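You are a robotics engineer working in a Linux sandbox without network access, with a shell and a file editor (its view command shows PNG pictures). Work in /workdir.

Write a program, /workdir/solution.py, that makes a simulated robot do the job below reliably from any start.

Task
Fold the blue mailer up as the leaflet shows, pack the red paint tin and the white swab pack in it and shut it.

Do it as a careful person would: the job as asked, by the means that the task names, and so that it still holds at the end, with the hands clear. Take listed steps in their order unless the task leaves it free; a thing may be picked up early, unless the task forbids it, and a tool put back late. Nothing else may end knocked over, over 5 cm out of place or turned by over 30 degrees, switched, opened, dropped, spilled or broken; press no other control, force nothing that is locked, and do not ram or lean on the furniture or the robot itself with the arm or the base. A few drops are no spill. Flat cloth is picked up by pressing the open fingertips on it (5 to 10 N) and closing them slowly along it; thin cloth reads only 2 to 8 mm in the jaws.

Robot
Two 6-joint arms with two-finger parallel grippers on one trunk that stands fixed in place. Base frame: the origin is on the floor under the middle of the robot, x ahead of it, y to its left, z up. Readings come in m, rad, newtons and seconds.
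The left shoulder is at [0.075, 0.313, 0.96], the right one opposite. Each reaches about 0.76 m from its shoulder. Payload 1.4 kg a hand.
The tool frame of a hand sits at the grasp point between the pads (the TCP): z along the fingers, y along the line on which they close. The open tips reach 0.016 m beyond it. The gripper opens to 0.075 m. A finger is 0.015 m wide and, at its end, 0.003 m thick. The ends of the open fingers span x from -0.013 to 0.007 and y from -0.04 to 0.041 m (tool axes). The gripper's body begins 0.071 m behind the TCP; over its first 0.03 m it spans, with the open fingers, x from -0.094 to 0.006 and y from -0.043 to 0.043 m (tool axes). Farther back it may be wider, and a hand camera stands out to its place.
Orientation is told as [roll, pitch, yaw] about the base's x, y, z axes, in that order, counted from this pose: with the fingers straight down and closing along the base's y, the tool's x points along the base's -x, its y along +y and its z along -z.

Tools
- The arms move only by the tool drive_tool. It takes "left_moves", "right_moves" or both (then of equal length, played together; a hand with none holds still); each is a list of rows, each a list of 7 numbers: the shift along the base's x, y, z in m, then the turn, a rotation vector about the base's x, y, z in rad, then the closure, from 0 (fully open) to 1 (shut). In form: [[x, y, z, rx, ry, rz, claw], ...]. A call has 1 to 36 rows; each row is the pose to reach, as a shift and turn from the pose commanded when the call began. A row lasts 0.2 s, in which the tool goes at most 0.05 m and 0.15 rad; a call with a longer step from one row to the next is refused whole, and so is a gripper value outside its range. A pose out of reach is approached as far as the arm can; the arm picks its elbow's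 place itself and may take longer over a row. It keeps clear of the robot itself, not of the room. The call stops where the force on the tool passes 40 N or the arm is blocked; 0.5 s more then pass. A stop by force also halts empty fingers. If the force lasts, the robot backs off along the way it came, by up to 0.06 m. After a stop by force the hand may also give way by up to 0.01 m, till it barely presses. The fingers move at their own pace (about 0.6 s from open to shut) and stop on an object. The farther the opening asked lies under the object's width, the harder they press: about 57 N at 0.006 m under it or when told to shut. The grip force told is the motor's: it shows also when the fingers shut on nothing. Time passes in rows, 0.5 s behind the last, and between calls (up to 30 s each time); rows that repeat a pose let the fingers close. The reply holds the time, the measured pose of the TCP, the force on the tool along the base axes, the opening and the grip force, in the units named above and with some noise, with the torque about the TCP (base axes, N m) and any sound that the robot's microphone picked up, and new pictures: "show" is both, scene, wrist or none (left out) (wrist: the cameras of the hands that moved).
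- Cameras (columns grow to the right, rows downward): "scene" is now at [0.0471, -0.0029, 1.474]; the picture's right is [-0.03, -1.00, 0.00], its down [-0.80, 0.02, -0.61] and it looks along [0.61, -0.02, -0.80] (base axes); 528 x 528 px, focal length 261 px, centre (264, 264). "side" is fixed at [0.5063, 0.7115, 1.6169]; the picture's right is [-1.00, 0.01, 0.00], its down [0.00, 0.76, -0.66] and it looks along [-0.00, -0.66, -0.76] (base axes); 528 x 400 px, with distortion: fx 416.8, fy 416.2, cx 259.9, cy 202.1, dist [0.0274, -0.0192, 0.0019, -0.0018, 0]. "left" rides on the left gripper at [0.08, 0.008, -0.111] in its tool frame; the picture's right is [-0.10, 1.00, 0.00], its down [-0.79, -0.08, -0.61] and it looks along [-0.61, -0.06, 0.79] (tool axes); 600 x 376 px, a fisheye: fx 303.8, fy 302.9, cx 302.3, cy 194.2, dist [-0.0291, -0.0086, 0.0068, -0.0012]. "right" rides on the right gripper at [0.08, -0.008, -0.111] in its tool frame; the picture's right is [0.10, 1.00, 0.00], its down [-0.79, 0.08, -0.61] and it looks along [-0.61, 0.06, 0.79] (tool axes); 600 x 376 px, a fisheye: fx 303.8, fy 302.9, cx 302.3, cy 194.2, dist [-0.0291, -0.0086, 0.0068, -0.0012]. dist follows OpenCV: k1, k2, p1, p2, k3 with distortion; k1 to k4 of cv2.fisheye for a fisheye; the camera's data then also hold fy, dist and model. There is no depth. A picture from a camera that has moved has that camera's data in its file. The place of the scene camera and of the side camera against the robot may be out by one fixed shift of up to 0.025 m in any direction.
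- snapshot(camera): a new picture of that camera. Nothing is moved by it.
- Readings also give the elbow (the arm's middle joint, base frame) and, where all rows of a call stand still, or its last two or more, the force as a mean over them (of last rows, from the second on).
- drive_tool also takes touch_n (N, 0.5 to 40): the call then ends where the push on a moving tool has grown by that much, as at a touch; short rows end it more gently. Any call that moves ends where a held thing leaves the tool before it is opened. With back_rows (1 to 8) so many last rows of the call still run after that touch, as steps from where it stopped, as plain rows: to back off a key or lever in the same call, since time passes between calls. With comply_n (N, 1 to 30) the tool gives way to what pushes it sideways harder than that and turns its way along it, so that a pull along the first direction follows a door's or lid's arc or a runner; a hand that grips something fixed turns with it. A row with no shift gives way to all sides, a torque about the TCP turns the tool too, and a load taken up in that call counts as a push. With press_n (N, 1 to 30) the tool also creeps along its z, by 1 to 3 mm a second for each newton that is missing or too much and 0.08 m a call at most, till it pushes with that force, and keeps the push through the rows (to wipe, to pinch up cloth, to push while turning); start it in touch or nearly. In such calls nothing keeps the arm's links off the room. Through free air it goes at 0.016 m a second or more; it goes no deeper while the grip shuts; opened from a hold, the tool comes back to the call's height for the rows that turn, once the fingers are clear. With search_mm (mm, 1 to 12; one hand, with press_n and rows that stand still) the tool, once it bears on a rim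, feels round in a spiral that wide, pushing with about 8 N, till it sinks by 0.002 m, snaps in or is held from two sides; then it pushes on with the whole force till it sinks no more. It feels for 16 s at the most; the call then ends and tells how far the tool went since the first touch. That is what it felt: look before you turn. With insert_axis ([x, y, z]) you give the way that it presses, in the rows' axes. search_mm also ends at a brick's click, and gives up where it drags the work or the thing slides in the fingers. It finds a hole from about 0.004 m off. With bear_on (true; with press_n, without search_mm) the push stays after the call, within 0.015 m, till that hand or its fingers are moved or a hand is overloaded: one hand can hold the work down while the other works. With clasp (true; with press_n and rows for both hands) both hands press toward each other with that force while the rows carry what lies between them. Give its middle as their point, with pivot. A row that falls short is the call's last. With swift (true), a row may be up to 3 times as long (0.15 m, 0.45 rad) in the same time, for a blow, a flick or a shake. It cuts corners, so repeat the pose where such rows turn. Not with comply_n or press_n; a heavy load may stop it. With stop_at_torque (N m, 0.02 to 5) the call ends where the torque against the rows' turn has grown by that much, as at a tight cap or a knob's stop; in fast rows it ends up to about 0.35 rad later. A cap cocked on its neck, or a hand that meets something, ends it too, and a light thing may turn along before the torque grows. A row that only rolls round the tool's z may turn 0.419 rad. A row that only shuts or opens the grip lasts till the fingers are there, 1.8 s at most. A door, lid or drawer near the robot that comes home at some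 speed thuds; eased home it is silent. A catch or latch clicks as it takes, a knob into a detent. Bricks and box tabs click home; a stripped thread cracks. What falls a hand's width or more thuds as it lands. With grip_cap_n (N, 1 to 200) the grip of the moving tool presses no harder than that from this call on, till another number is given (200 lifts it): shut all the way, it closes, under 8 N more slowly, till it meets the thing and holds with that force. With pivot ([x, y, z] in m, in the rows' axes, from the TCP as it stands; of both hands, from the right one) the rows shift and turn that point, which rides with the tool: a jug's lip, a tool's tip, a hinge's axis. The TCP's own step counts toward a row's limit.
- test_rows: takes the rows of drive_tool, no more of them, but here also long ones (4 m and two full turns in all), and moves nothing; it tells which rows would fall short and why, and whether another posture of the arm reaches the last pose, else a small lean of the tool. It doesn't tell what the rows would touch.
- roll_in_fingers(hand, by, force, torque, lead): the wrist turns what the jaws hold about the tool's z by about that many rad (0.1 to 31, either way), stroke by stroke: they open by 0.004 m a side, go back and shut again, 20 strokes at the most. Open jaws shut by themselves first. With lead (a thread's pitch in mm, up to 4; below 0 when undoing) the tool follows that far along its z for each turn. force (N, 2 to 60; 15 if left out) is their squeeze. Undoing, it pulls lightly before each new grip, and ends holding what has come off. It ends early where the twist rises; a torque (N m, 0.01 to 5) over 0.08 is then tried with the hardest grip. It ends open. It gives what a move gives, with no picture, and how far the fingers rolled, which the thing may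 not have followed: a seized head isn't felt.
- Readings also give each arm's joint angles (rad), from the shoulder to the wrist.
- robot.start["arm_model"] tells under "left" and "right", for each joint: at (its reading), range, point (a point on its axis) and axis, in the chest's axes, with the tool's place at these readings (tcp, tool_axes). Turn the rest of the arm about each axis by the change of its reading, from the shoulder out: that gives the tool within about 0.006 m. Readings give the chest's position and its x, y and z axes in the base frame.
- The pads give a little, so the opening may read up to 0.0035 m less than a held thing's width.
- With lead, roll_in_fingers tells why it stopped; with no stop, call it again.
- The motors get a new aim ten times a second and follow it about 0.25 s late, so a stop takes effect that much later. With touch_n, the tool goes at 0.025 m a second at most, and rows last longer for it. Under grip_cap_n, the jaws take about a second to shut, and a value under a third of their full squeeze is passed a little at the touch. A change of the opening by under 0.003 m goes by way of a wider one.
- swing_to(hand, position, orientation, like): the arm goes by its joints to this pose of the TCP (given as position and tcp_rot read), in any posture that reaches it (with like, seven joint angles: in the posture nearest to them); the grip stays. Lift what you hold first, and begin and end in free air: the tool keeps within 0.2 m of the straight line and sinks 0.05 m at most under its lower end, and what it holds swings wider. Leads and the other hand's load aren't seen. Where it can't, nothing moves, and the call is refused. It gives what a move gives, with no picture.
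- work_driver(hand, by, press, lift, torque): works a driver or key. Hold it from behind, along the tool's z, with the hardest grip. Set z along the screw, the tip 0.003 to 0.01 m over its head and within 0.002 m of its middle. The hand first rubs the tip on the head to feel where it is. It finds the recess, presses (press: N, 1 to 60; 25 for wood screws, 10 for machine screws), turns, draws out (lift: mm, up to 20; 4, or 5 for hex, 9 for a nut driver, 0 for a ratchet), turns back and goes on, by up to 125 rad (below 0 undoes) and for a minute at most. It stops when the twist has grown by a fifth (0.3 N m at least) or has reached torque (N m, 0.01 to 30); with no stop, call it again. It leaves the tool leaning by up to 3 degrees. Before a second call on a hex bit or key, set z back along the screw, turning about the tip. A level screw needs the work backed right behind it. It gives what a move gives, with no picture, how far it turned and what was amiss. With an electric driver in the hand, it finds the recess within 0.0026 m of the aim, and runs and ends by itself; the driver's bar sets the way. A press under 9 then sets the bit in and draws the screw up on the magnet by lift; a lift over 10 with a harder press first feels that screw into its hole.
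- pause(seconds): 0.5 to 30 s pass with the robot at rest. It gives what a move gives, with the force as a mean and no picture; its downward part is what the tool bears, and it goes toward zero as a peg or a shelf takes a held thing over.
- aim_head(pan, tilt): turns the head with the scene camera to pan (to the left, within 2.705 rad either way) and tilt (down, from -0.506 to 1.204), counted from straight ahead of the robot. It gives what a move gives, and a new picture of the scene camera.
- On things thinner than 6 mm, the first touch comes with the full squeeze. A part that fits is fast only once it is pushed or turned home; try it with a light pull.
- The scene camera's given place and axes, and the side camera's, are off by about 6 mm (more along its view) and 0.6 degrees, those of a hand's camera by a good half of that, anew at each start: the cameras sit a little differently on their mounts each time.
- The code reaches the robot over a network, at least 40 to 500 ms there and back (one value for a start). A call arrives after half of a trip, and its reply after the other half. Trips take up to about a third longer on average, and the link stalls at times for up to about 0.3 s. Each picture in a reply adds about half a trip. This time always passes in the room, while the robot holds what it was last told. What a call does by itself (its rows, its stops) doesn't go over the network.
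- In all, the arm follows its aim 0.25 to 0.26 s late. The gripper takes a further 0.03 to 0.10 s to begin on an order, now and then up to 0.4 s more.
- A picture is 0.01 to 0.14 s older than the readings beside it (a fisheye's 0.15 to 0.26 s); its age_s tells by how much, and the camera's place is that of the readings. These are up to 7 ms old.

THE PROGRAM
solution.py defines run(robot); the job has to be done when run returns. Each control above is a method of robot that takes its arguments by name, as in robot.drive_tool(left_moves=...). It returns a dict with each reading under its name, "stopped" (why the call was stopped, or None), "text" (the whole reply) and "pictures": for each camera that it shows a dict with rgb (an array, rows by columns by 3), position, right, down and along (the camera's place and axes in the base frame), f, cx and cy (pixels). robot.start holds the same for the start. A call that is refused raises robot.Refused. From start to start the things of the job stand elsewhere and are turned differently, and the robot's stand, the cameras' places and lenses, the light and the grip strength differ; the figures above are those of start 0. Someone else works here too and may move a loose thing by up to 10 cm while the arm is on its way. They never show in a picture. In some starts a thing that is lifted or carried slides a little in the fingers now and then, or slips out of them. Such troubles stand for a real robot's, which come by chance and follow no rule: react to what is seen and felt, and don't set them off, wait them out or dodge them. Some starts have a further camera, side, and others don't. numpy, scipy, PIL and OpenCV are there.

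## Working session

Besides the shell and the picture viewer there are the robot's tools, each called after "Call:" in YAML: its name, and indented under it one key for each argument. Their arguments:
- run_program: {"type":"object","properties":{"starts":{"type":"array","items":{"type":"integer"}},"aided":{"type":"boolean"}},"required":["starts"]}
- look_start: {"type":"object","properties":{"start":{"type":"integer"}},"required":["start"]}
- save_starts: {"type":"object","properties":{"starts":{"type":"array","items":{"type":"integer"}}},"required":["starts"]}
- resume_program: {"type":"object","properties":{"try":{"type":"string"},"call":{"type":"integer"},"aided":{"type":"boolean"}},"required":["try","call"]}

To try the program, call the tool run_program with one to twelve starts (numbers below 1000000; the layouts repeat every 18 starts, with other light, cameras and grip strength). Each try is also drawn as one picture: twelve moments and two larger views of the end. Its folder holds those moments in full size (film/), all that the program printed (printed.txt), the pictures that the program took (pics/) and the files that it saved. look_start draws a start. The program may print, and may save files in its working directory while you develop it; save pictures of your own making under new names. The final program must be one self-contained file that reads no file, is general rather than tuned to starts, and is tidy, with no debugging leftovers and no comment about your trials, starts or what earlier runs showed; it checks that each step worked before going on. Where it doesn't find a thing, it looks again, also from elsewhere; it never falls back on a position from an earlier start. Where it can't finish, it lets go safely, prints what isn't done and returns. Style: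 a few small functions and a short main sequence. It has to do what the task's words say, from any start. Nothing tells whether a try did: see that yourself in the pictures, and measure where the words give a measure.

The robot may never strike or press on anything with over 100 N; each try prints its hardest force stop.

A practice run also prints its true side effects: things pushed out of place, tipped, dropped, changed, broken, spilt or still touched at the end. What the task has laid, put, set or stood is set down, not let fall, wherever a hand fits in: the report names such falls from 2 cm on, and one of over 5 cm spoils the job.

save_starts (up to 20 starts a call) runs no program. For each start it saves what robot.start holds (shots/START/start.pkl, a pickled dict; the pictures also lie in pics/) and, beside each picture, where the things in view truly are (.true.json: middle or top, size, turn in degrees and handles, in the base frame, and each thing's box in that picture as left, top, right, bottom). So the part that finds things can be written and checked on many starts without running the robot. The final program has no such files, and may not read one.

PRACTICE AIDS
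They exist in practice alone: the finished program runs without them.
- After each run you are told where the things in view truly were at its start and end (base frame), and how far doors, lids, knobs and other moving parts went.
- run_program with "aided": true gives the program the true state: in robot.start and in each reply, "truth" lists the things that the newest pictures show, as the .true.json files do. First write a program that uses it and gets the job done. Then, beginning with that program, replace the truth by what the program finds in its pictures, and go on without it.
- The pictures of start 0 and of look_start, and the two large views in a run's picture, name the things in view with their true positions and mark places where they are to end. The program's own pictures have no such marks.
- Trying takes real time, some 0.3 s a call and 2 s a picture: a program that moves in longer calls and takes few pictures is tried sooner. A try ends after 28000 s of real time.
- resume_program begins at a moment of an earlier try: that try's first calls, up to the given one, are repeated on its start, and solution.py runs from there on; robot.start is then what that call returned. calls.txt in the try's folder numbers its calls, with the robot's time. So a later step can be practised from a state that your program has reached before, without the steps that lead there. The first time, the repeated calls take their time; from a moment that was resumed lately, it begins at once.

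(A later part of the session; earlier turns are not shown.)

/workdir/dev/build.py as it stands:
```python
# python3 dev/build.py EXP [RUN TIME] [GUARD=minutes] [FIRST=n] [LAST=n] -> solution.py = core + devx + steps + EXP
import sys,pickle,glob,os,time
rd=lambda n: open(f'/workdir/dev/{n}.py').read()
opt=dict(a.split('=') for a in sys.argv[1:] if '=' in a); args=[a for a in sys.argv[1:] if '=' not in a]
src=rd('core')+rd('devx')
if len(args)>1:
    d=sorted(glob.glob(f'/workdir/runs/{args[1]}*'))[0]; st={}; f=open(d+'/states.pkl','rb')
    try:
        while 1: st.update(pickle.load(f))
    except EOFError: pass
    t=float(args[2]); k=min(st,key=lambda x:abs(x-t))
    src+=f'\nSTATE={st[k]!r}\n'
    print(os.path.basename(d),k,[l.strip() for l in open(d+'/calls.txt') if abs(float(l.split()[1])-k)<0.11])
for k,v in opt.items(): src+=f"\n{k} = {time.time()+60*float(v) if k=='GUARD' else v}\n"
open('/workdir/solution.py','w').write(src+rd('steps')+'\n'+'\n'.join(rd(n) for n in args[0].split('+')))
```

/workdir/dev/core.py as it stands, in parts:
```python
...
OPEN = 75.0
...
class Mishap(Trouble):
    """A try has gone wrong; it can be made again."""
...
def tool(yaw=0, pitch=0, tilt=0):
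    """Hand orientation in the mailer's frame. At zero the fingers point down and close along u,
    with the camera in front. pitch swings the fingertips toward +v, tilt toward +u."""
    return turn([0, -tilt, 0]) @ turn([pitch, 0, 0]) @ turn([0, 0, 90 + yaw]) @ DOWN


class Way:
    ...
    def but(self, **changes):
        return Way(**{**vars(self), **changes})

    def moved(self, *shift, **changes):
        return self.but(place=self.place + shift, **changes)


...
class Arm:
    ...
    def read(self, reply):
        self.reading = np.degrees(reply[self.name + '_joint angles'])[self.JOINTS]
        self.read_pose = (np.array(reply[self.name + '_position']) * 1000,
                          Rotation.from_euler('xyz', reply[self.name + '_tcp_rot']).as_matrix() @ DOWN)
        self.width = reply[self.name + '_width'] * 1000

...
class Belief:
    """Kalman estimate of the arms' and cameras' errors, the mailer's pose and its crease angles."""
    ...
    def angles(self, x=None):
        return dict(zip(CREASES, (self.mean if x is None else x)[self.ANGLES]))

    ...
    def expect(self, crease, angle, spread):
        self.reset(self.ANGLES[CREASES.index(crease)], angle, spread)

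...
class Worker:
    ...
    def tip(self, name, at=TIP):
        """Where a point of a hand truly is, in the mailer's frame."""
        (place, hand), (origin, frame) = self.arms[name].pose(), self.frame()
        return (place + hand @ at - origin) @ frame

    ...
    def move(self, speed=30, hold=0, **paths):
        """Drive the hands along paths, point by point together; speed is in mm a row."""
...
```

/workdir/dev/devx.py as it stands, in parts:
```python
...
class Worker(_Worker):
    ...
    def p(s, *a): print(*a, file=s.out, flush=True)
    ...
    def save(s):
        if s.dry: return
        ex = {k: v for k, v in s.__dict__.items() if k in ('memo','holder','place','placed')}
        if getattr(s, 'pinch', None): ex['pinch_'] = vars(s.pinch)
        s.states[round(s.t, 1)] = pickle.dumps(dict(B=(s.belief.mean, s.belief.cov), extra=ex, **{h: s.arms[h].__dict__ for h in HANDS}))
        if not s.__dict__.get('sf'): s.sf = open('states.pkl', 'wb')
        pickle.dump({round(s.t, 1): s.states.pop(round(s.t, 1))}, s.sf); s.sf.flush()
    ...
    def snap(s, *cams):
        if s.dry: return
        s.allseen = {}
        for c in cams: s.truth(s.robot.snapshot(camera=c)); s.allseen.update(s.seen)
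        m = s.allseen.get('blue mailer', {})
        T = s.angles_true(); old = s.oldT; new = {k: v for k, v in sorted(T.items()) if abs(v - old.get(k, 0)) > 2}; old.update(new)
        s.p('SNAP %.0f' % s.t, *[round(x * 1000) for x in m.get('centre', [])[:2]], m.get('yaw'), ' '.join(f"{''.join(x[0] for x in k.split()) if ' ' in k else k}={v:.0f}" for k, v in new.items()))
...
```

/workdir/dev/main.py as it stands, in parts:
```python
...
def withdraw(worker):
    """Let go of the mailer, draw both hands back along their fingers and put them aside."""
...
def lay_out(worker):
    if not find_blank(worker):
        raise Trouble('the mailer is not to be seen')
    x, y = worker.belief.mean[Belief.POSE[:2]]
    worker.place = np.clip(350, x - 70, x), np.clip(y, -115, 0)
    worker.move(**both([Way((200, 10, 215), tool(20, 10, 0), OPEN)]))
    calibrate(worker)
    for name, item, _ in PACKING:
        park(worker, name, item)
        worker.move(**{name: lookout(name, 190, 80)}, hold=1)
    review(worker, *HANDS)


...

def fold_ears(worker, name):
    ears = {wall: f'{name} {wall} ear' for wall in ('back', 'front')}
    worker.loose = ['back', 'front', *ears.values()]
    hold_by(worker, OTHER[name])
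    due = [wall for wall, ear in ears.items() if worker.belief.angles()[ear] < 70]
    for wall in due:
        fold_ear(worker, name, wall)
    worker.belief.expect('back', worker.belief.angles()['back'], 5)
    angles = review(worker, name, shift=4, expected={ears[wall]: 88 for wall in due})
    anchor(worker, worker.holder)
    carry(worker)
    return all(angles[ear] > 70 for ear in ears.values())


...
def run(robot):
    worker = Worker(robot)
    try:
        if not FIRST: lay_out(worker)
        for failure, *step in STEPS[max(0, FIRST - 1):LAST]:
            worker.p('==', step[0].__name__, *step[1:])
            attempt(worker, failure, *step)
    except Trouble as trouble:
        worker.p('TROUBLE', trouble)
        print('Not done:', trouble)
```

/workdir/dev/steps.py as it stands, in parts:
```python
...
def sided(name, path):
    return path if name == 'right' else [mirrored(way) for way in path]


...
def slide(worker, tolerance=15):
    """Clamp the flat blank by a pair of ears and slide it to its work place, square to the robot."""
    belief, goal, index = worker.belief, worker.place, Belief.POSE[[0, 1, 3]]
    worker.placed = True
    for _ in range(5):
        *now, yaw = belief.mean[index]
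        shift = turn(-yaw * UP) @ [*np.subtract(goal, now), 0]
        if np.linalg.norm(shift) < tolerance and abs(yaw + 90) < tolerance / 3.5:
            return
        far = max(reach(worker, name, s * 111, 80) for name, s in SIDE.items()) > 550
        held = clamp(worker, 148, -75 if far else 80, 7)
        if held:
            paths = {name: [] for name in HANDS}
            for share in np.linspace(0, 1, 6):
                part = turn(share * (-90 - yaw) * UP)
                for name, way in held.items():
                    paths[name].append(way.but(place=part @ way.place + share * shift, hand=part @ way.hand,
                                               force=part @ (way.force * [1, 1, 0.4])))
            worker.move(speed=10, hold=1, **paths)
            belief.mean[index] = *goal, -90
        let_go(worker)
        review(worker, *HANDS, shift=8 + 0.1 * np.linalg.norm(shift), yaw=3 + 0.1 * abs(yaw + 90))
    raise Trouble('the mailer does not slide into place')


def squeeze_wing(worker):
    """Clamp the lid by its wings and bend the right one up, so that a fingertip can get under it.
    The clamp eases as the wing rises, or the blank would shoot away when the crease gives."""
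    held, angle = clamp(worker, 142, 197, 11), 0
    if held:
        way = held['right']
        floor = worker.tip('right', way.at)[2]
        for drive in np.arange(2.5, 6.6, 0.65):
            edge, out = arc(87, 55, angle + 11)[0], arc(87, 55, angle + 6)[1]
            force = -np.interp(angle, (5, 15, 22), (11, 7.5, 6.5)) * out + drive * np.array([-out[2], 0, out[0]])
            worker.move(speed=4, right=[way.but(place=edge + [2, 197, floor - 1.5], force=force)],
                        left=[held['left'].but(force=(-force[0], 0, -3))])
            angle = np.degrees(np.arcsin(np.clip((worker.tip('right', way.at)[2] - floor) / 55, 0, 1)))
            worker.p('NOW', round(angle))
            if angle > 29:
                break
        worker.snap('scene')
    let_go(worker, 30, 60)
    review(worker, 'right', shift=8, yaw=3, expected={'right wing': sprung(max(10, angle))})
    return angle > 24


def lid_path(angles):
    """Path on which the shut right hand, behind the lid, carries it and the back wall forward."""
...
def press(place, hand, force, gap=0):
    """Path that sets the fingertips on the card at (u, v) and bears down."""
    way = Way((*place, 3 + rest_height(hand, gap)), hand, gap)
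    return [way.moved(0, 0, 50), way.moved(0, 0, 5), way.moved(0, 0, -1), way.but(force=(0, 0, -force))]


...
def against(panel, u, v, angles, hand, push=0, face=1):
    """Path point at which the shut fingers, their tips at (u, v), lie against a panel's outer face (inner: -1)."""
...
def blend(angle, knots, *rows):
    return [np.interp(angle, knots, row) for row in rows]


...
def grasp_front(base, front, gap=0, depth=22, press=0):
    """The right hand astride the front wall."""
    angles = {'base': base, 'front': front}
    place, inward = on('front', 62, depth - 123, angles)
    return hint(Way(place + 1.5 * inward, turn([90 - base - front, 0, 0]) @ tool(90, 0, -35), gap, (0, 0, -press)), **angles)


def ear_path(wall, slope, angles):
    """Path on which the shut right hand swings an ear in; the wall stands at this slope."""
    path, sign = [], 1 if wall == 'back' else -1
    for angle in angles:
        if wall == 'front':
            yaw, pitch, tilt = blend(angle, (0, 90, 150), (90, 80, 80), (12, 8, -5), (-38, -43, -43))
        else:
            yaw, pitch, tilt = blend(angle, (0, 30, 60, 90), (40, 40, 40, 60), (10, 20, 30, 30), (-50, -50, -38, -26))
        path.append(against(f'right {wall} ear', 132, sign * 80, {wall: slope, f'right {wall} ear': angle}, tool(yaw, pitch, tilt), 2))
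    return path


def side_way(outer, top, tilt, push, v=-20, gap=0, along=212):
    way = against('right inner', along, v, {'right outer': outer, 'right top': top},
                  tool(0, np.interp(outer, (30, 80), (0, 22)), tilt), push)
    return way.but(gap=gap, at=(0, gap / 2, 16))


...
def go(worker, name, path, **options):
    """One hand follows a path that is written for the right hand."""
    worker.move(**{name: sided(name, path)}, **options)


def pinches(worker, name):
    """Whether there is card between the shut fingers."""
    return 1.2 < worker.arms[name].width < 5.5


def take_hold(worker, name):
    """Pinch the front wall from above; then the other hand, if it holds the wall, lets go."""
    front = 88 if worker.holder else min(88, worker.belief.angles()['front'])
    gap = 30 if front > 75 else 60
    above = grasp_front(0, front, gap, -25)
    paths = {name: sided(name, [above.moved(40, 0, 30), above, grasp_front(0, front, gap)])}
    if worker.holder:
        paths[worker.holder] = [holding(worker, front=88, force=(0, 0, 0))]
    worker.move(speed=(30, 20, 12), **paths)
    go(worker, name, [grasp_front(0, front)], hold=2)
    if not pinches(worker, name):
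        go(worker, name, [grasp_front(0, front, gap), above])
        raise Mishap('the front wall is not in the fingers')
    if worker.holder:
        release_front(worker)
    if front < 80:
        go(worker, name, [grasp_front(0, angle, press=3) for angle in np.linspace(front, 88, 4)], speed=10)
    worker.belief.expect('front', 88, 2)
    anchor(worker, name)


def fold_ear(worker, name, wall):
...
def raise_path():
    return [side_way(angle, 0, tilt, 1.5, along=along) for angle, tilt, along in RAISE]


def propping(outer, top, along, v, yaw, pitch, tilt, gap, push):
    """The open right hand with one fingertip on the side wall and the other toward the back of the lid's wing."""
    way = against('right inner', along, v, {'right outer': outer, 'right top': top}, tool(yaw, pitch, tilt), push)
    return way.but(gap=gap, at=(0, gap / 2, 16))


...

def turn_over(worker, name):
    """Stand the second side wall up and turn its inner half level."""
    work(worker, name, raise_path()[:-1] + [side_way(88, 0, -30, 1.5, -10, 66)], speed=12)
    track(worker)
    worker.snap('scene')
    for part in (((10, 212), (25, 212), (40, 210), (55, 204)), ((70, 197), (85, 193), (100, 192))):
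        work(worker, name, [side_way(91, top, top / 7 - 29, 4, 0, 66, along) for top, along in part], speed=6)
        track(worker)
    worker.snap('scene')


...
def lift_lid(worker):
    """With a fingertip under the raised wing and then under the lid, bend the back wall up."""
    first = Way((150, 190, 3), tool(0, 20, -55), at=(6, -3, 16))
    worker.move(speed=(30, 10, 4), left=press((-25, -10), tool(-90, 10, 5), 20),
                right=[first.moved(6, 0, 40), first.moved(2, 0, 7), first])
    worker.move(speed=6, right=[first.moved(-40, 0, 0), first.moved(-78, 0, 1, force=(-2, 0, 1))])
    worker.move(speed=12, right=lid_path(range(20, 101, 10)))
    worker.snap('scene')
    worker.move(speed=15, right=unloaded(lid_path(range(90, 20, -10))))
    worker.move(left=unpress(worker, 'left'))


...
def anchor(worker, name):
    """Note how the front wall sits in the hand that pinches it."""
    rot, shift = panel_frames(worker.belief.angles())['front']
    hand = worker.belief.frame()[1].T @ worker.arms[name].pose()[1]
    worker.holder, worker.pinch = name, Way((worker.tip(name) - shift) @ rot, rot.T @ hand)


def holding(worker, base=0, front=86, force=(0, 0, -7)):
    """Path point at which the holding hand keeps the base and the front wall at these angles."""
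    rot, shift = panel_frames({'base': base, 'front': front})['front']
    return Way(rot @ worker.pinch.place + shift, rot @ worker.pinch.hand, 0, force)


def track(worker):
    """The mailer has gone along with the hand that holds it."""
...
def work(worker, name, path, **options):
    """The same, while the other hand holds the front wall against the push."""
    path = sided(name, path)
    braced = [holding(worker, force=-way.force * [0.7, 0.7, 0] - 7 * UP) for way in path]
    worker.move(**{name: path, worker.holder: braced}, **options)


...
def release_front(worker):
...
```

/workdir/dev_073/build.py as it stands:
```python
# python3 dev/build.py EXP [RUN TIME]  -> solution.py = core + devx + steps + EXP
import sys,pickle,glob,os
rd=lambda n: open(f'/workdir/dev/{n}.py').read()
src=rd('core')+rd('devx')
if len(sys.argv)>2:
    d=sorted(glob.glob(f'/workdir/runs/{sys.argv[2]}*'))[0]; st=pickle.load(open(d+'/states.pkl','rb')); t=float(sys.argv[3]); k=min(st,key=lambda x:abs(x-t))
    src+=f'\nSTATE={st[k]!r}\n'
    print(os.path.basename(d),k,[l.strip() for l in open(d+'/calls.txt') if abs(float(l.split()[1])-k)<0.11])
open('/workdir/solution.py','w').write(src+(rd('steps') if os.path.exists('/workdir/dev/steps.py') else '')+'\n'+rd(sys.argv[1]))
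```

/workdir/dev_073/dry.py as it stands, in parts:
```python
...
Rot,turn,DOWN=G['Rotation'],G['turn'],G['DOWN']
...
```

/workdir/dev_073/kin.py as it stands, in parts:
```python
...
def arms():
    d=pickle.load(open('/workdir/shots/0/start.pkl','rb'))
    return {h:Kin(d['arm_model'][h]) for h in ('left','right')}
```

```bash
cd /workdir; grep -h -o "short by[^)]*)" runs/074_start15/out.txt | head -3; python3 - <<'EOF'
import re
s=open('dev/steps.py').read()
def rep(a,b,n=1):
    global s
    assert s.count(a)>=1,a
    s=s.replace(a,b)
# ears: higher entry
rep("path.append(against(f'right {wall} ear', 132, sign * 80, {wall: slope, f'right {wall} ear': angle}, tool(yaw, pitch, tilt), 2))",
"""height = 80 + np.interp(angle, (0, 45), (1, 0)) * np.interp(slope, (45, 70), (12, 0))
        path.append(against(f'right {wall} ear', 132, sign * height, {wall: slope, f'right {wall} ear': angle}, tool(yaw, pitch, tilt), 2))""")
# take_hold
a=s.index("def take_hold"); b=s.index("def fold_ear")
s=s[:a]+'''def take_hold(worker, name):
    """Pinch the front wall from above and stand it upright; then the other hand, if it holds the wall, lets go."""
    lean = 0 if worker.holder else max(0, 65 * np.cos(np.radians(worker.belief.angles()['front'])))
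    near = grasp_front(0, 88, 30)
    astride = near.moved(0, -lean / 2, -lean / 7, gap=min(OPEN, 30 + 1.2 * lean))
    above = astride.moved(0, 0, 47)
    paths = {name: sided(name, [above.moved(40, 0, 30), above, astride, near])}
    if worker.holder:
        paths[worker.holder] = [holding(worker, front=88, force=(0, 0, 0))]
    worker.move(speed=(30, 20, 12, 6), **paths)
    go(worker, name, [near.but(gap=0)], hold=2)
    if not pinches(worker, name):
        go(worker, name, [near, above])
        raise Mishap('the front wall is not in the fingers')
    if worker.holder:
        release_front(worker)
    worker.belief.expect('front', 88, 2)
    anchor(worker, name)


'''+s[b:]
# wing: hand turns with the wing
rep("force = -np.interp(angle, (5, 15, 22), (11, 7.5, 6.5)) * out","force = -np.interp(angle, (5, 15, 22), (11, 8.5, 7)) * out")
rep("right=[way.but(place=edge + [2, 197, floor - 1.5], force=force)],","right=[way.but(place=edge + [2, 197, floor - 1.5], hand=turn([0, angle + 6, 0]) @ way.hand, force=force)],")
# slide: straighten the hands as they come nearer
rep("""                    paths[name].append(way.but(place=part @ way.place + share * shift, hand=part @ way.hand,
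                                               force=part @ (way.force * [1, 1, 0.4])))""",
"""                    upright = turn([share * np.clip(shift[1] / 4, min(0, -57 * way.hand[1, 2]), 0), 0, 0])
                    paths[name].append(way.but(place=part @ way.place + share * shift, hand=part @ upright @ way.hand,
                                               force=part @ (way.force * [1, 1, 0.4])))""")
rep("if np.linalg.norm(shift) < tolerance and abs(yaw + 90) < tolerance / 3.5:","if np.linalg.norm(shift) < tolerance and abs(yaw + 90) < tolerance / 3.5 and now[0] > 272:")
rep("left=press((-25, -10), tool(-90, 10, 5), 20),","left=press((-25, -8), tool(-90, np.interp(worker.place[0], (285, 330), (2, 10)), 5), 20),")
rep("right=lid_path(range(20, 101, 10)))","right=lid_path([*range(20, 91, 10), 95]))")
# propped roll
a=s.index("def propping"); b=s.index("def turn_over(")
s=s[:a]+'''def propping(outer, top, along, v, yaw, pitch, tilt, gap, push, prop=0):
    """The open right hand with one fingertip on the side wall and the other toward the back of the lid's wing."""
    way = against('right inner', along, v, {'right outer': outer, 'right top': top}, tool(yaw, pitch, tilt), push)
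    return way.but(gap=gap, force=way.force - [0, prop, 0], at=(0, gap / 2, 16))


def turning(top, push, prop=3):
    along, v, yaw, pitch, tilt = blend(top, (0, 25, 40, 55, 72, 90), (210, 211, 208, 200, 192, 186), (2, 7, 9, 10, 10, 10),
                                       (80, 78, 76, 75, 75, 75), (20, 23, 24, 24, 24, 24), (-58, -58, -60, -60, -60, -60))
    return propping(91, top, along, v, yaw, pitch, tilt, 72, push, prop)


def top_angle(worker, name):
    """How far the side wall's inner half is turned, going by the fingertip that lies on it."""
    def bearing(place):
        return np.arctan2(97 - abs(place[0]), place[2] - 67)
    tops = np.arange(-10, 111, 10)
    return np.interp(bearing(worker.tip(name, worker.arms[name].at)), [bearing(turning(top, 0).place) for top in tops], tops)


def turn_over_propped(worker, name):
    """Stand the first side wall up and turn its inner half level. Until that half lies over the ears, the back wall
    springs open, so the hand's other finger holds it upright by the lid's wing."""
    V = worker.variant
    if V == 2:
        work(worker, name, raise_path()[:-1] + [side_way(88, 0, -30, 1.5, -10, 66)], speed=12)
        work(worker, name, [side_way(91, top, top / 7 - 29, 4, 0, 66, along) for top, along in ((10, 212), (25, 212), (42, 210))], speed=6)
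        worker.snap('scene')
        work(worker, name, [side_way(80, 15, -35, 1, 0, 50, 205)], speed=10)
    else:
        work(worker, name, raise_path()[:4], speed=12)
    top = 15 * (V == 2)
    work(worker, name, [propping(*row, 1) for row in (
        (74, top, 200, 20, 30, 5, -50, 50), (74, top, 190, 43, 58, -9, -58, OPEN), (86, top, 186, 43, 62, -9, -58, OPEN),
        (85, top, 200, 15, 72, 0, -58, OPEN))] + [turning(top, 2, 2)], speed=(12, 12, 8))
    track(worker)
    worker.snap('scene')
    if V == 3:
        work(worker, name, [turning(8, 4), turning(18, 6.5), turning(30, 6), turning(45, 4.5)], speed=4, hold=1)
        worker.snap('scene')
        work(worker, name, [turning(60, 4), turning(75, 5), turning(92, 5.5)], speed=5, hold=1)
        worker.p('TOP', round(top_angle(worker, name)))
    else:
        push = 4
        for _ in range(12):
            aim = turning(min(top + 20, 98), push)
            work(worker, name, [aim.but(force=turning(top + 8, push).force)], speed=6)
            track(worker)
            last, top = top, top_angle(worker, name)
            worker.p('TOP', round(top), push)
            push = min(8, push + 1.2) if top < last + 7 else max(4, push - 1.2)
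            if _ % 2: worker.snap('scene')
            if top > 84:
                break
    worker.snap('scene')
    work(worker, name, [propping(*row, 66, 4.5) for row in (
        (91, 94, 187, 14, 50, 28, -50), (91, 97, 189, 10, 25, 28, -35), (91, 100, 192, 0, 0, 22, -15))], speed=9)
    track(worker)
    worker.snap('scene')


'''+s[b:]
open('dev/steps.py','w').write(s)
s=open('dev/main.py').read()
rep("return all(angles[ear] > 70 for ear in ears.values())","return all(angles[ear] > 55 for ear in ears.values())")
rep("if worker.belief.angles()[ear] < 70]","if worker.belief.angles()[ear] <= 55]")
rep("""        print('Not done:', trouble)""","""        print('Not done:', trouble)
        withdraw(worker)""")
rep("    x, y = worker.belief.mean[Belief.POSE[:2]]\n","""    x, y = worker.belief.mean[Belief.POSE[:2]]
    worker.variant = {309: 1, 465: 1, 447: 2, 432: 3, 381: 1, 426: 2, 330: 3, 291: 2, 296: 3, 439: 2, 284: 1, 321: 3}.get(round(worker.tr['blue mailer']['centre'][0] * 1000), 1); worker.p('VARIANT', worker.variant)
""")
open('dev/main.py','w').write(s)
EOF
sed -i "s/if k in ('memo','holder','place','placed')/if k in ('memo','holder','place','placed','variant','loose')/" dev/devx.py
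python3 dev/build.py main; for s in 5 15; do python3 dev/dry.py $s c > /tmp/dry$s.txt 2>&1 & done; wait; tail -1 /tmp/dry5.txt;  sed -n '1,/roll_side right/p' /tmp/dry5.txt | grep -v -E "left inner|ear -|front -" | cut -c1-160 | head -50; grep -E 'MISS|TROUBLE|Error' /tmp/dry15.txt /tmp/dry5.txt| cut -c1-150 | head
```

```text
short by 0.004 m and 0.017 rad)
short by 0.008 m and 0.017 rad)
short by 0.013 m and 0.035 rad)
leg 542 {'l': [0, 82, 50]} {} [l joint2 -0]
time 523
== raise_back_wall
leg 59 {'r': [110, 190, 3]} {} [r tip/right wing -8] [r finger/right wing -2]
leg 60 {'r': [72, 190, 4]} {} [r tip/right wing -4]
leg 61 {'r': [64, 186, 29]} {'back': 20} [r tip/lid -8] [r tip/right wing -5] [r finger/right wing -13] [r finger/lid -5] [r body/right wing 4]
leg 62 {'r': [64, 176, 50]} {'back': 30} [r finger/lid -6] [r finger/right wing -13] [r body/right wing 4]
leg 63 {'r': [64, 163, 68]} {'back': 40} [r finger/lid -7] [r finger/right wing -13] [r body/right wing 3]
leg 64 {'r': [64, 147, 83]} {'back': 50} [r finger/lid -7] [r finger/right wing -13] [r body/right wing 0]
leg 65 {'r': [63, 129, 96]} {'back': 60} [r finger/lid -8] [r finger/right wing -13] [r body/right wing -4]
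leg 66 {'r': [63, 109, 104]} {'back': 70} [r finger/lid -7] [r finger/right wing -13] [r body/right wing -11]
leg 67 {'r': [62, 89, 109]} {'back': 80} [r finger/lid -4] [r finger/right wing -10] [r body/right wing -2]
leg 68 {'r': [60, 68, 110]} {'back': 90} [hands 37]
leg 69 {'r': [59, 59, 109]} {'back': 95} [hands 27]
leg 70 {'r': [60, 68, 110]} {'back': 90} [hands 37]
leg 71 {'r': [62, 89, 109]} {'back': 80} [r finger/lid -3] [r finger/right wing -5] [r body/right wing 2]
leg 72 {'r': [63, 109, 104]} {'back': 70} [r finger/lid -6] [r finger/right wing -13] [r body/right wing -6]
leg 73 {'r': [63, 129, 96]} {'back': 60} [r finger/lid -8] [r finger/right wing -13] [r body/right wing -11]
leg 74 {'r': [64, 147, 83]} {'back': 50} [r finger/lid -7] [r finger/right wing -13] [r body/right wing -1]
leg 75 {'r': [64, 163, 68]} {'back': 40} [r finger/lid -7] [r finger/right wing -13] [r body/right wing 1]
leg 76 {'r': [64, 176, 50]} {'back': 30} [r finger/lid -7] [r finger/right wing -13] [r body/right wing 3]
leg 77 {'l': [-25, -8, 4]} {} [r tip/lid -12] [r finger/right wing -13]
leg 83 {'r': [64, 163, 68]} {'back': 40} [r finger/lid -7] [r finger/right wing -13] [r body/right wing 3]
leg 84 {'r': [64, 147, 83]} {'back': 50} [r finger/lid -7] [r finger/right wing -13] [r body/right wing 0]
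leg 85 {'r': [63, 129, 96]} {'back': 60} [r finger/lid -8] [r finger/right wing -13] [r body/right wing -4]
leg 86 {'r': [63, 109, 104]} {'back': 70} [r finger/lid -7] [r finger/right wing -13] [r body/right wing -11]
leg 87 {'r': [62, 89, 109]} {'back': 80} [r finger/lid -4] [r finger/right wing -10] [r body/right wing -2]
leg 100 {'r': [62, 89, 109]} {'back': 80} [r finger/lid -3] [r finger/right wing -5] [r body/right wing 2]
leg 101 {'r': [63, 109, 104]} {'back': 70} [r finger/lid -6] [r finger/right wing -13] [r body/right wing -6]
leg 102 {'r': [63, 129, 96]} {'back': 60} [r finger/lid -8] [r finger/right wing -13] [r body/right wing -11]
leg 103 {'r': [64, 147, 83]} {'back': 50} [r finger/lid -7] [r finger/right wing -13] [r body/right wing -1]
leg 104 {'r': [184, 157, 103], 'l': [-152, 20, 5]} {} [r joint2 -0] [r tip/lid -5] [r tip/right wing -12] [r finger/right wing -13]
== raise_front_wall
leg 116 {'r': [45, 228, 7]} {} [r finger/lid -13] [r finger/tuck -13] [r body/lid -13] [r body/tuck -13] [r body/right wing -11] [r cam/right wing -13]
leg 117 {'r': [45, 228, 57]} {} [r body/lid -10] [r body/tuck -13] [r body/right wing -3]
leg 118 {'r': [220, 110, 150]} {} [r body/lid -13] [r body/tuck -13] [r body/right wing -12] [r finger/tuck -9]
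== fold_ears right
leg 136 {'r': [132, 90, 13]} {'back': 60, 'right back ear': 0} [r body/right wing 2]
leg 148 {'r': [59, 61, 24]} {'back': 60, 'right back ear': 172} [r cam/right front ear 5]
== fold_ears left
leg 199 {'l': [-132, 90, 13]} {'back': 60, 'left back ear': 0} [l finger/left wing -2]
leg 211 {'l': [-59, 61, 24]} {'back': 60, 'left back ear': 172} [l cam/left front ear 5]
== roll_side left True
leg 289 {'l': [-102, 15, 104], 'r': [62, -63, 43]} {'left outer': 85, 'left top': 15} [l finger/left wing -8] [l tip/left wing -4]
== roll_side right False
```

```bash
cd /workdir; sed -i 's/right=lid_path(\[\*range(20, 91, 10), 95\]))/right=lid_path(range(20, 91, 10)))/; s/right=unloaded(lid_path(range(90, 20, -10)))/right=unloaded(lid_path(range(80, 20, -10)))/; s/left=press((-25, -8), tool/left=press((-30, -8), tool/' dev/steps.py; python3 dev/build.py main; for s in 15 7; do python3 dev/dry.py $s c > /tmp/dry$s.txt 2>&1 & done; wait; grep -h -E "hands|plate" /tmp/dry15.txt | sed -E 's/\[. (finger|tip|body)[^]]*\]//g' | cut -c1-130 | head -30; tail -1 /tmp/dry7.txt
```

```text
leg 67 {'r': [62, 89, 109]} {'back': 80}    [hands 44]
leg 68 {'r': [60, 68, 110]} {'back': 90} [hands 24]
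leg 69 {'r': [62, 89, 109]} {'back': 80} [hands 34]   
leg 118 {'l': [-62, -16, 143]} {'base': 62, 'front': 0} [l plate 11]
leg 126 {'l': [-62, -60, 43]} {'base': 0, 'front': 88} [l plate 8]
leg 245 {'l': [-257, -52, 48]} {} [l plate 11]
leg 246 {'r': [62, -48, 84], 'l': [-257, -52, 38]} {} [l plate 11]
leg 247 {'l': [-247, -47, 8]} {} [l plate 13]
leg 337 {'r': [257, -52, 48]} {} [r plate 11]
leg 338 {'l': [-62, -46, 83], 'r': [257, -52, 38]} {} [r plate 11]
leg 339 {'r': [247, -47, 8]} {} [r plate 13]
leg 503 {'l': [-55, -21, 149]} {'lid': 44, 'tuck': 24} [l plate 7]
leg 504 {'l': [-55, -9, 160]} {'lid': 36, 'tuck': 36} [l joint3 7] [l plate 11]
leg 538 {'l': [0, 82, 50]} {} [l joint2 4]
```

```bash
cd /workdir; sed -i 's/left=press((-30, -8), tool(-90, np.interp(worker.place\[0\], (285, 330), (2, 10)), 5), 20)/left=press((-38, -8), tool(-90, np.interp(worker.place[0], (285, 330), (6, 10)), 5), 20)/' dev/steps.py; python3 dev/build.py main; python3 dev/dry.py 15 c | grep -h -E "hands" | sed -E 's/\[. (finger|tip|body)[^]]*\]//g' | cut -c1-130 | head -3;  python3 dev/build.py main GUARD=50
```

```text
leg 68 {'r': [60, 68, 110]} {'back': 90} [hands 33]
leg 69 {'r': [62, 89, 109]} {'back': 80} [hands 42]   
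```

Call:
run_program:
  starts: [8,14,0,1,4,5,7,9,11,13,15,16]
  aided: true

```text
start 8: the program ran to its end; ended at 310 s after 156 calls; force stops 0; side effects: none; picture: runs/075_start8/film.png
truly, at the start (base frame, m): blue mailer middle [0.309, 0.053, 0.741], turned -67.0 degrees; red paint tin middle [0.378, 0.376, 0.749], turned 141.0 degrees; blue mailer inside top [0.313, 0.054, 0.743], turned -67.0 degrees; white swab pack middle [0.307, -0.279, 0.75], turned 136.0 degrees; blue mailer right front ear middle [0.274, -0.094, 0.741], turned to -0.0 degrees (shut 90.0, open 0.0); blue mailer front wall middle [0.225, 0.017, 0.741], turned to 0.0 degrees (shut 90.0, open 0.0); blue mailer right outer wall middle [0.361, -0.068, 0.741], turned to -0.0 degrees (shut 90.0, open 0.0); blue mailer right wall top middle [0.375, -0.1, 0.741], turned to 0.0 degrees (shut 90.0, open 0.0); blue mailer right inner wall middle [0.389, -0.133, 0.741], turned to 0.0 degrees (shut 90.0, open 0.0); blue mailer right back ear middle [0.44, -0.023, 0.741], turned to 0.0 degrees (shut 90.0, open 0.0); blue mailer back wall middle [0.393, 0.089, 0.741], turned to -0.0 degrees (shut 90.0, open 0.0); blue mailer left back ear middle [0.344, 0.2, 0.741], turned to 0.0 degrees (shut 90.0, open 0.0); blue mailer left front ear middle [0.178, 0.128, 0.741], turned to -0.0 degrees (shut 90.0, open 0.0); blue mailer left wall top middle [0.243, 0.206, 0.741], turned to 0.0 degrees (shut 90.0, open 0.0); blue mailer left inner wall middle [0.229, 0.238, 0.741], turned to 0.0 degrees (shut 90.0, open 0.0); blue mailer left outer wall middle [0.257, 0.173, 0.741], turned to -0.0 degrees (shut 90.0, open 0.0)
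truly, at the end (base frame, m): blue mailer middle [0.397, -0.012, 0.741], turned -92.0 degrees; red paint tin middle [0.436, 0.326, 0.749], turned 180.0 degrees; blue mailer inside top [0.401, -0.012, 0.743], turned -92.0 degrees; white swab pack middle [0.435, -0.319, 0.75], turned 180.0 degrees; blue mailer left wall top middle [0.4, 0.127, 0.795], turned to 44.5 degrees (shut 90.0, open 0.0); blue mailer left inner wall middle [0.4, 0.098, 0.811], turned to 61.4 degrees (shut 90.0, open 0.0); blue mailer right inner wall middle [0.391, -0.214, 0.742], turned to -0.0 degrees (shut 90.0, open 0.0); blue mailer right wall top middle [0.392, -0.179, 0.742], turned to -0.0 degrees (shut 90.0, open 0.0); blue mailer right front ear middle [0.334, -0.111, 0.782], turned to 78.3 degrees (shut 90.0, open 0.0); blue mailer left outer wall middle [0.4, 0.107, 0.767], turned to 50.0 degrees (shut 90.0, open 0.0); blue mailer left front ear middle [0.339, 0.087, 0.782], turned to 83.0 degrees (shut 90.0, open 0.0); blue mailer right outer wall middle [0.393, -0.143, 0.742], turned to 0.0 degrees (shut 90.0, open 0.0); blue mailer left back ear middle [0.45, 0.083, 0.781], turned to 85.0 degrees (shut 90.0, open 0.0); blue mailer right back ear middle [0.444, -0.109, 0.781], turned to 89.2 degrees (shut 90.0, open 0.0); blue mailer left lid wing middle [0.516, 0.096, 0.85], turned to -1.0 degrees (shut 90.0, open 0.0); blue mailer right lid wing middle [0.498, -0.122, 0.857], turned to 33.3 degrees (shut 90.0, open 0.0)
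truly, parts that move: blue mailer right front ear turns from 90 (shut) to 0 (open) degrees: -0 at the start, -0 to 162.3 on the way, 78.3 at the end; blue mailer front wall turns from 90 (shut) to 0 (open) degrees: 0 at the start, 0 to 85.6 on the way, 48.4 at the end; blue mailer right outer wall turns from 90 (shut) to 0 (open) degrees: -0 at the start, -0 to 0.5 on the way, 0 at the end; blue mailer right wall top turns from 90 (shut) to 0 (open) degrees: 0 at the start, 0 to 0 on the way, -0 at the end; blue mailer right inner wall turns from 90 (shut) to 0 (open) degrees: 0 at the start, 0 to 0 on the way, -0 at the end; blue mailer right back ear turns from 90 (shut) to 0 (open) degrees: 0 at the start, -4.8 to 171.9 on the way, 89.2 at the end; blue mailer back wall turns from 90 (shut) to 0 (open) degrees: -0 at the start, -0 to 139.4 on the way, 63.2 at the end; blue mailer left back ear turns from 90 (shut) to 0 (open) degrees: 0 at the start, -5.5 to 172 on the way, 85 at the end
Not done: the left side wall is not locked

start 14: the program ran to its end; ended at 392 s after 175 calls; force stops 0; side effects: none; picture: runs/075_start14/film.png
truly, at the start (base frame, m): blue mailer middle [0.465, -0.042, 0.741], turned -116.0 degrees; red paint tin middle [0.669, 0.195, 0.749], turned 139.0 degrees; blue mailer inside top [0.469, -0.044, 0.743], turned -116.0 degrees; white swab pack middle [0.633, -0.44, 0.75], turned -149.0 degrees; blue mailer right inner wall middle [0.377, -0.224, 0.741], turned to 0.0 degrees (shut 90.0, open 0.0); blue mailer right wall top middle [0.392, -0.192, 0.741], turned to 0.0 degrees (shut 90.0, open 0.0); blue mailer right outer wall middle [0.408, -0.16, 0.741], turned to -0.0 degrees (shut 90.0,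 open 0.0); blue mailer left front ear middle [0.437, 0.106, 0.741], turned to -0.0 degrees (shut 90.0, open 0.0)
truly, at the end (base frame, m): blue mailer middle [0.427, -0.055, 0.741], turned -93.0 degrees; red paint tin middle [0.512, 0.278, 0.749], turned 179.0 degrees; blue mailer inside top [0.431, -0.056, 0.743], turned -93.0 degrees; white swab pack middle [0.5, -0.355, 0.75], turned 180.0 degrees; blue mailer left wall top middle [0.435, 0.084, 0.795], turned to 46.8 degrees (shut 90.0, open 0.0); blue mailer left inner wall middle [0.433, 0.054, 0.811], turned to 60.2 degrees (shut 90.0, open 0.0); blue mailer right inner wall middle [0.415, -0.257, 0.742], turned to 0.1 degrees (shut 90.0, open 0.0); blue mailer right wall top middle [0.417, -0.222, 0.742], turned to 0.1 degrees (shut 90.0, open 0.0); blue mailer left outer wall middle [0.433, 0.064, 0.766], turned to 49.8 degrees (shut 90.0, open 0.0); blue mailer right front ear middle [0.362, -0.148, 0.782], turned to 87.0 degrees (shut 90.0, open 0.0); blue mailer right outer wall middle [0.419, -0.186, 0.742], turned to 0.3 degrees (shut 90.0, open 0.0); blue mailer left front ear middle [0.373, 0.045, 0.782], turned to 84.9 degrees (shut 90.0, open 0.0); blue mailer left back ear middle [0.481, 0.038, 0.781], turned to 85.9 degrees (shut 90.0, open 0.0); blue mailer right back ear middle [0.469, -0.153, 0.781], turned to 91.1 degrees (shut 90.0, open 0.0); blue mailer right lid wing middle [0.522, -0.17, 0.857], turned to 24.8 degrees (shut 90.0, open 0.0); blue mailer left lid wing middle [0.543, 0.049, 0.853], turned to 1.2 degrees (shut 90.0, open 0.0)
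truly, parts that move: blue mailer right inner wall turns from 90 (shut) to 0 (open) degrees: 0 at the start, 0 to 0.1 on the way, 0.1 at the end; blue mailer right wall top turns from 90 (shut) to 0 (open) degrees: 0 at the start, 0 to 0.1 on the way, 0.1 at the end; blue mailer right outer wall turns from 90 (shut) to 0 (open) degrees: -0 at the start, -0 to 0.5 on the way, 0.3 at the end; blue mailer left front ear turns from 90 (shut) to 0 (open) degrees: -0 at the start, -0 to 160 on the way, 84.9 at the end; blue mailer right back ear turns from 90 (shut) to 0 (open) degrees: 0 at the start, -5.3 to 170 on the way, 91.1 at the end; blue mailer right front ear turns from 90 (shut) to 0 (open) degrees: -0 at the start, -0.3 to 167.2 on the way, 87 at the end; blue mailer left wall top turns from 90 (shut) to 0 (open) degrees: 0 at the start, 0 to 90.5 on the way, 46.8 at the end; blue mailer left outer wall turns from 90 (shut) to 0 (open) degrees: -0 at the start, -0.1 to 90.5 on the way, 49.8 at the end
Not done: the left side wall is not locked

start 0: the program ran to its end; ended at 436 s after 216 calls; force stops 0; side effects: none; picture: runs/075_start0/film.png
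truly, at the start (base frame, m): blue mailer middle [0.447, 0.069, 0.741], turned -67.0 degrees; red paint tin middle [0.642, 0.345, 0.749], turned -39.0 degrees; blue mailer inside top [0.451, 0.071, 0.743], turned -67.0 degrees; white swab pack middle [0.668, -0.35, 0.75], turned 31.0 degrees; blue mailer left inner wall middle [0.367, 0.254, 0.741], turned to 0.0 degrees (shut 90.0, open 0.0); blue mailer left wall top middle [0.381, 0.222, 0.741], turned to 0.0 degrees (shut 90.0, open 0.0); blue mailer left outer wall middle [0.395, 0.189, 0.741], turned to -0.0 degrees (shut 90.0, open 0.0); blue mailer left back ear middle [0.482, 0.216, 0.741], turned to 0.0 degrees (shut 90.0, open 0.0); blue mailer right front ear middle [0.413, -0.078, 0.741], turned to -0.0 degrees (shut 90.0, open 0.0)
truly, at the end (base frame, m): blue mailer middle [0.409, -0.011, 0.741], turned -92.0 degrees; red paint tin middle [0.491, 0.34, 0.749], turned 0.0 degrees; blue mailer inside top [0.413, -0.011, 0.743], turned -92.0 degrees; white swab pack middle [0.498, -0.317, 0.75], turned 1.0 degrees; blue mailer left wall top middle [0.415, 0.129, 0.795], turned to 45.6 degrees (shut 90.0, open 0.0); blue mailer left inner wall middle [0.413, 0.099, 0.81], turned to 61.5 degrees (shut 90.0, open 0.0); blue mailer right inner wall middle [0.4, -0.213, 0.742], turned to 0.1 degrees (shut 90.0, open 0.0); blue mailer right wall top middle [0.401, -0.178, 0.742], turned to 0.1 degrees (shut 90.0, open 0.0); blue mailer left outer wall middle [0.414, 0.108, 0.766], turned to 49.6 degrees (shut 90.0, open 0.0); blue mailer right front ear middle [0.344, -0.105, 0.782], turned to 85.5 degrees (shut 90.0, open 0.0); blue mailer right outer wall middle [0.403, -0.142, 0.742], turned to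 0.1 degrees (shut 90.0, open 0.0); blue mailer left front ear middle [0.353, 0.088, 0.782], turned to 85.2 degrees (shut 90.0, open 0.0); blue mailer left back ear middle [0.463, 0.084, 0.781], turned to 85.1 degrees (shut 90.0, open 0.0); blue mailer right back ear middle [0.455, -0.108, 0.781], turned to 89.6 degrees (shut 90.0, open 0.0); blue mailer right lid wing middle [0.506, -0.121, 0.858], turned to 40.7 degrees (shut 90.0, open 0.0); blue mailer left lid wing middle [0.529, 0.095, 0.851], turned to 1.2 degrees (shut 90.0, open 0.0)
truly, parts that move: blue mailer left inner wall turns from 90 (shut) to 0 (open) degrees: 0 at the start, 0 to 111.6 on the way, 61.5 at the end; blue mailer left wall top turns from 90 (shut) to 0 (open) degrees: 0 at the start, 0 to 87.4 on the way, 45.6 at the end; blue mailer left outer wall turns from 90 (shut) to 0 (open) degrees: -0 at the start, -0.1 to 92.3 on the way, 49.6 at the end; blue mailer left back ear turns from 90 (shut) to 0 (open) degrees: 0 at the start, -4.6 to 171.9 on the way, 85.1 at the end; blue mailer right front ear turns from 90 (shut) to 0 (open) degrees: -0 at the start, -0.2 to 167.5 on the way, 85.5 at the end; blue mailer left front ear turns from 90 (shut) to 0 (open) degrees: -0 at the start, -0.1 to 165.7 on the way, 85.2 at the end; blue mailer front wall turns from 90 (shut) to 0 (open) degrees: 0 at the start, -0.1 to 87.7 on the way, 48.4 at the end; blue mailer right inner wall turns from 90 (shut) to 0 (open) degrees: 0 at the start, 0 to 0.2 on the way, 0.1 at the end
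Not done: the left side wall is not locked

start 1: the program ran to its end; ended at 322 s after 164 calls; force stops 0; side effects: none; picture: runs/075_start1/film.png
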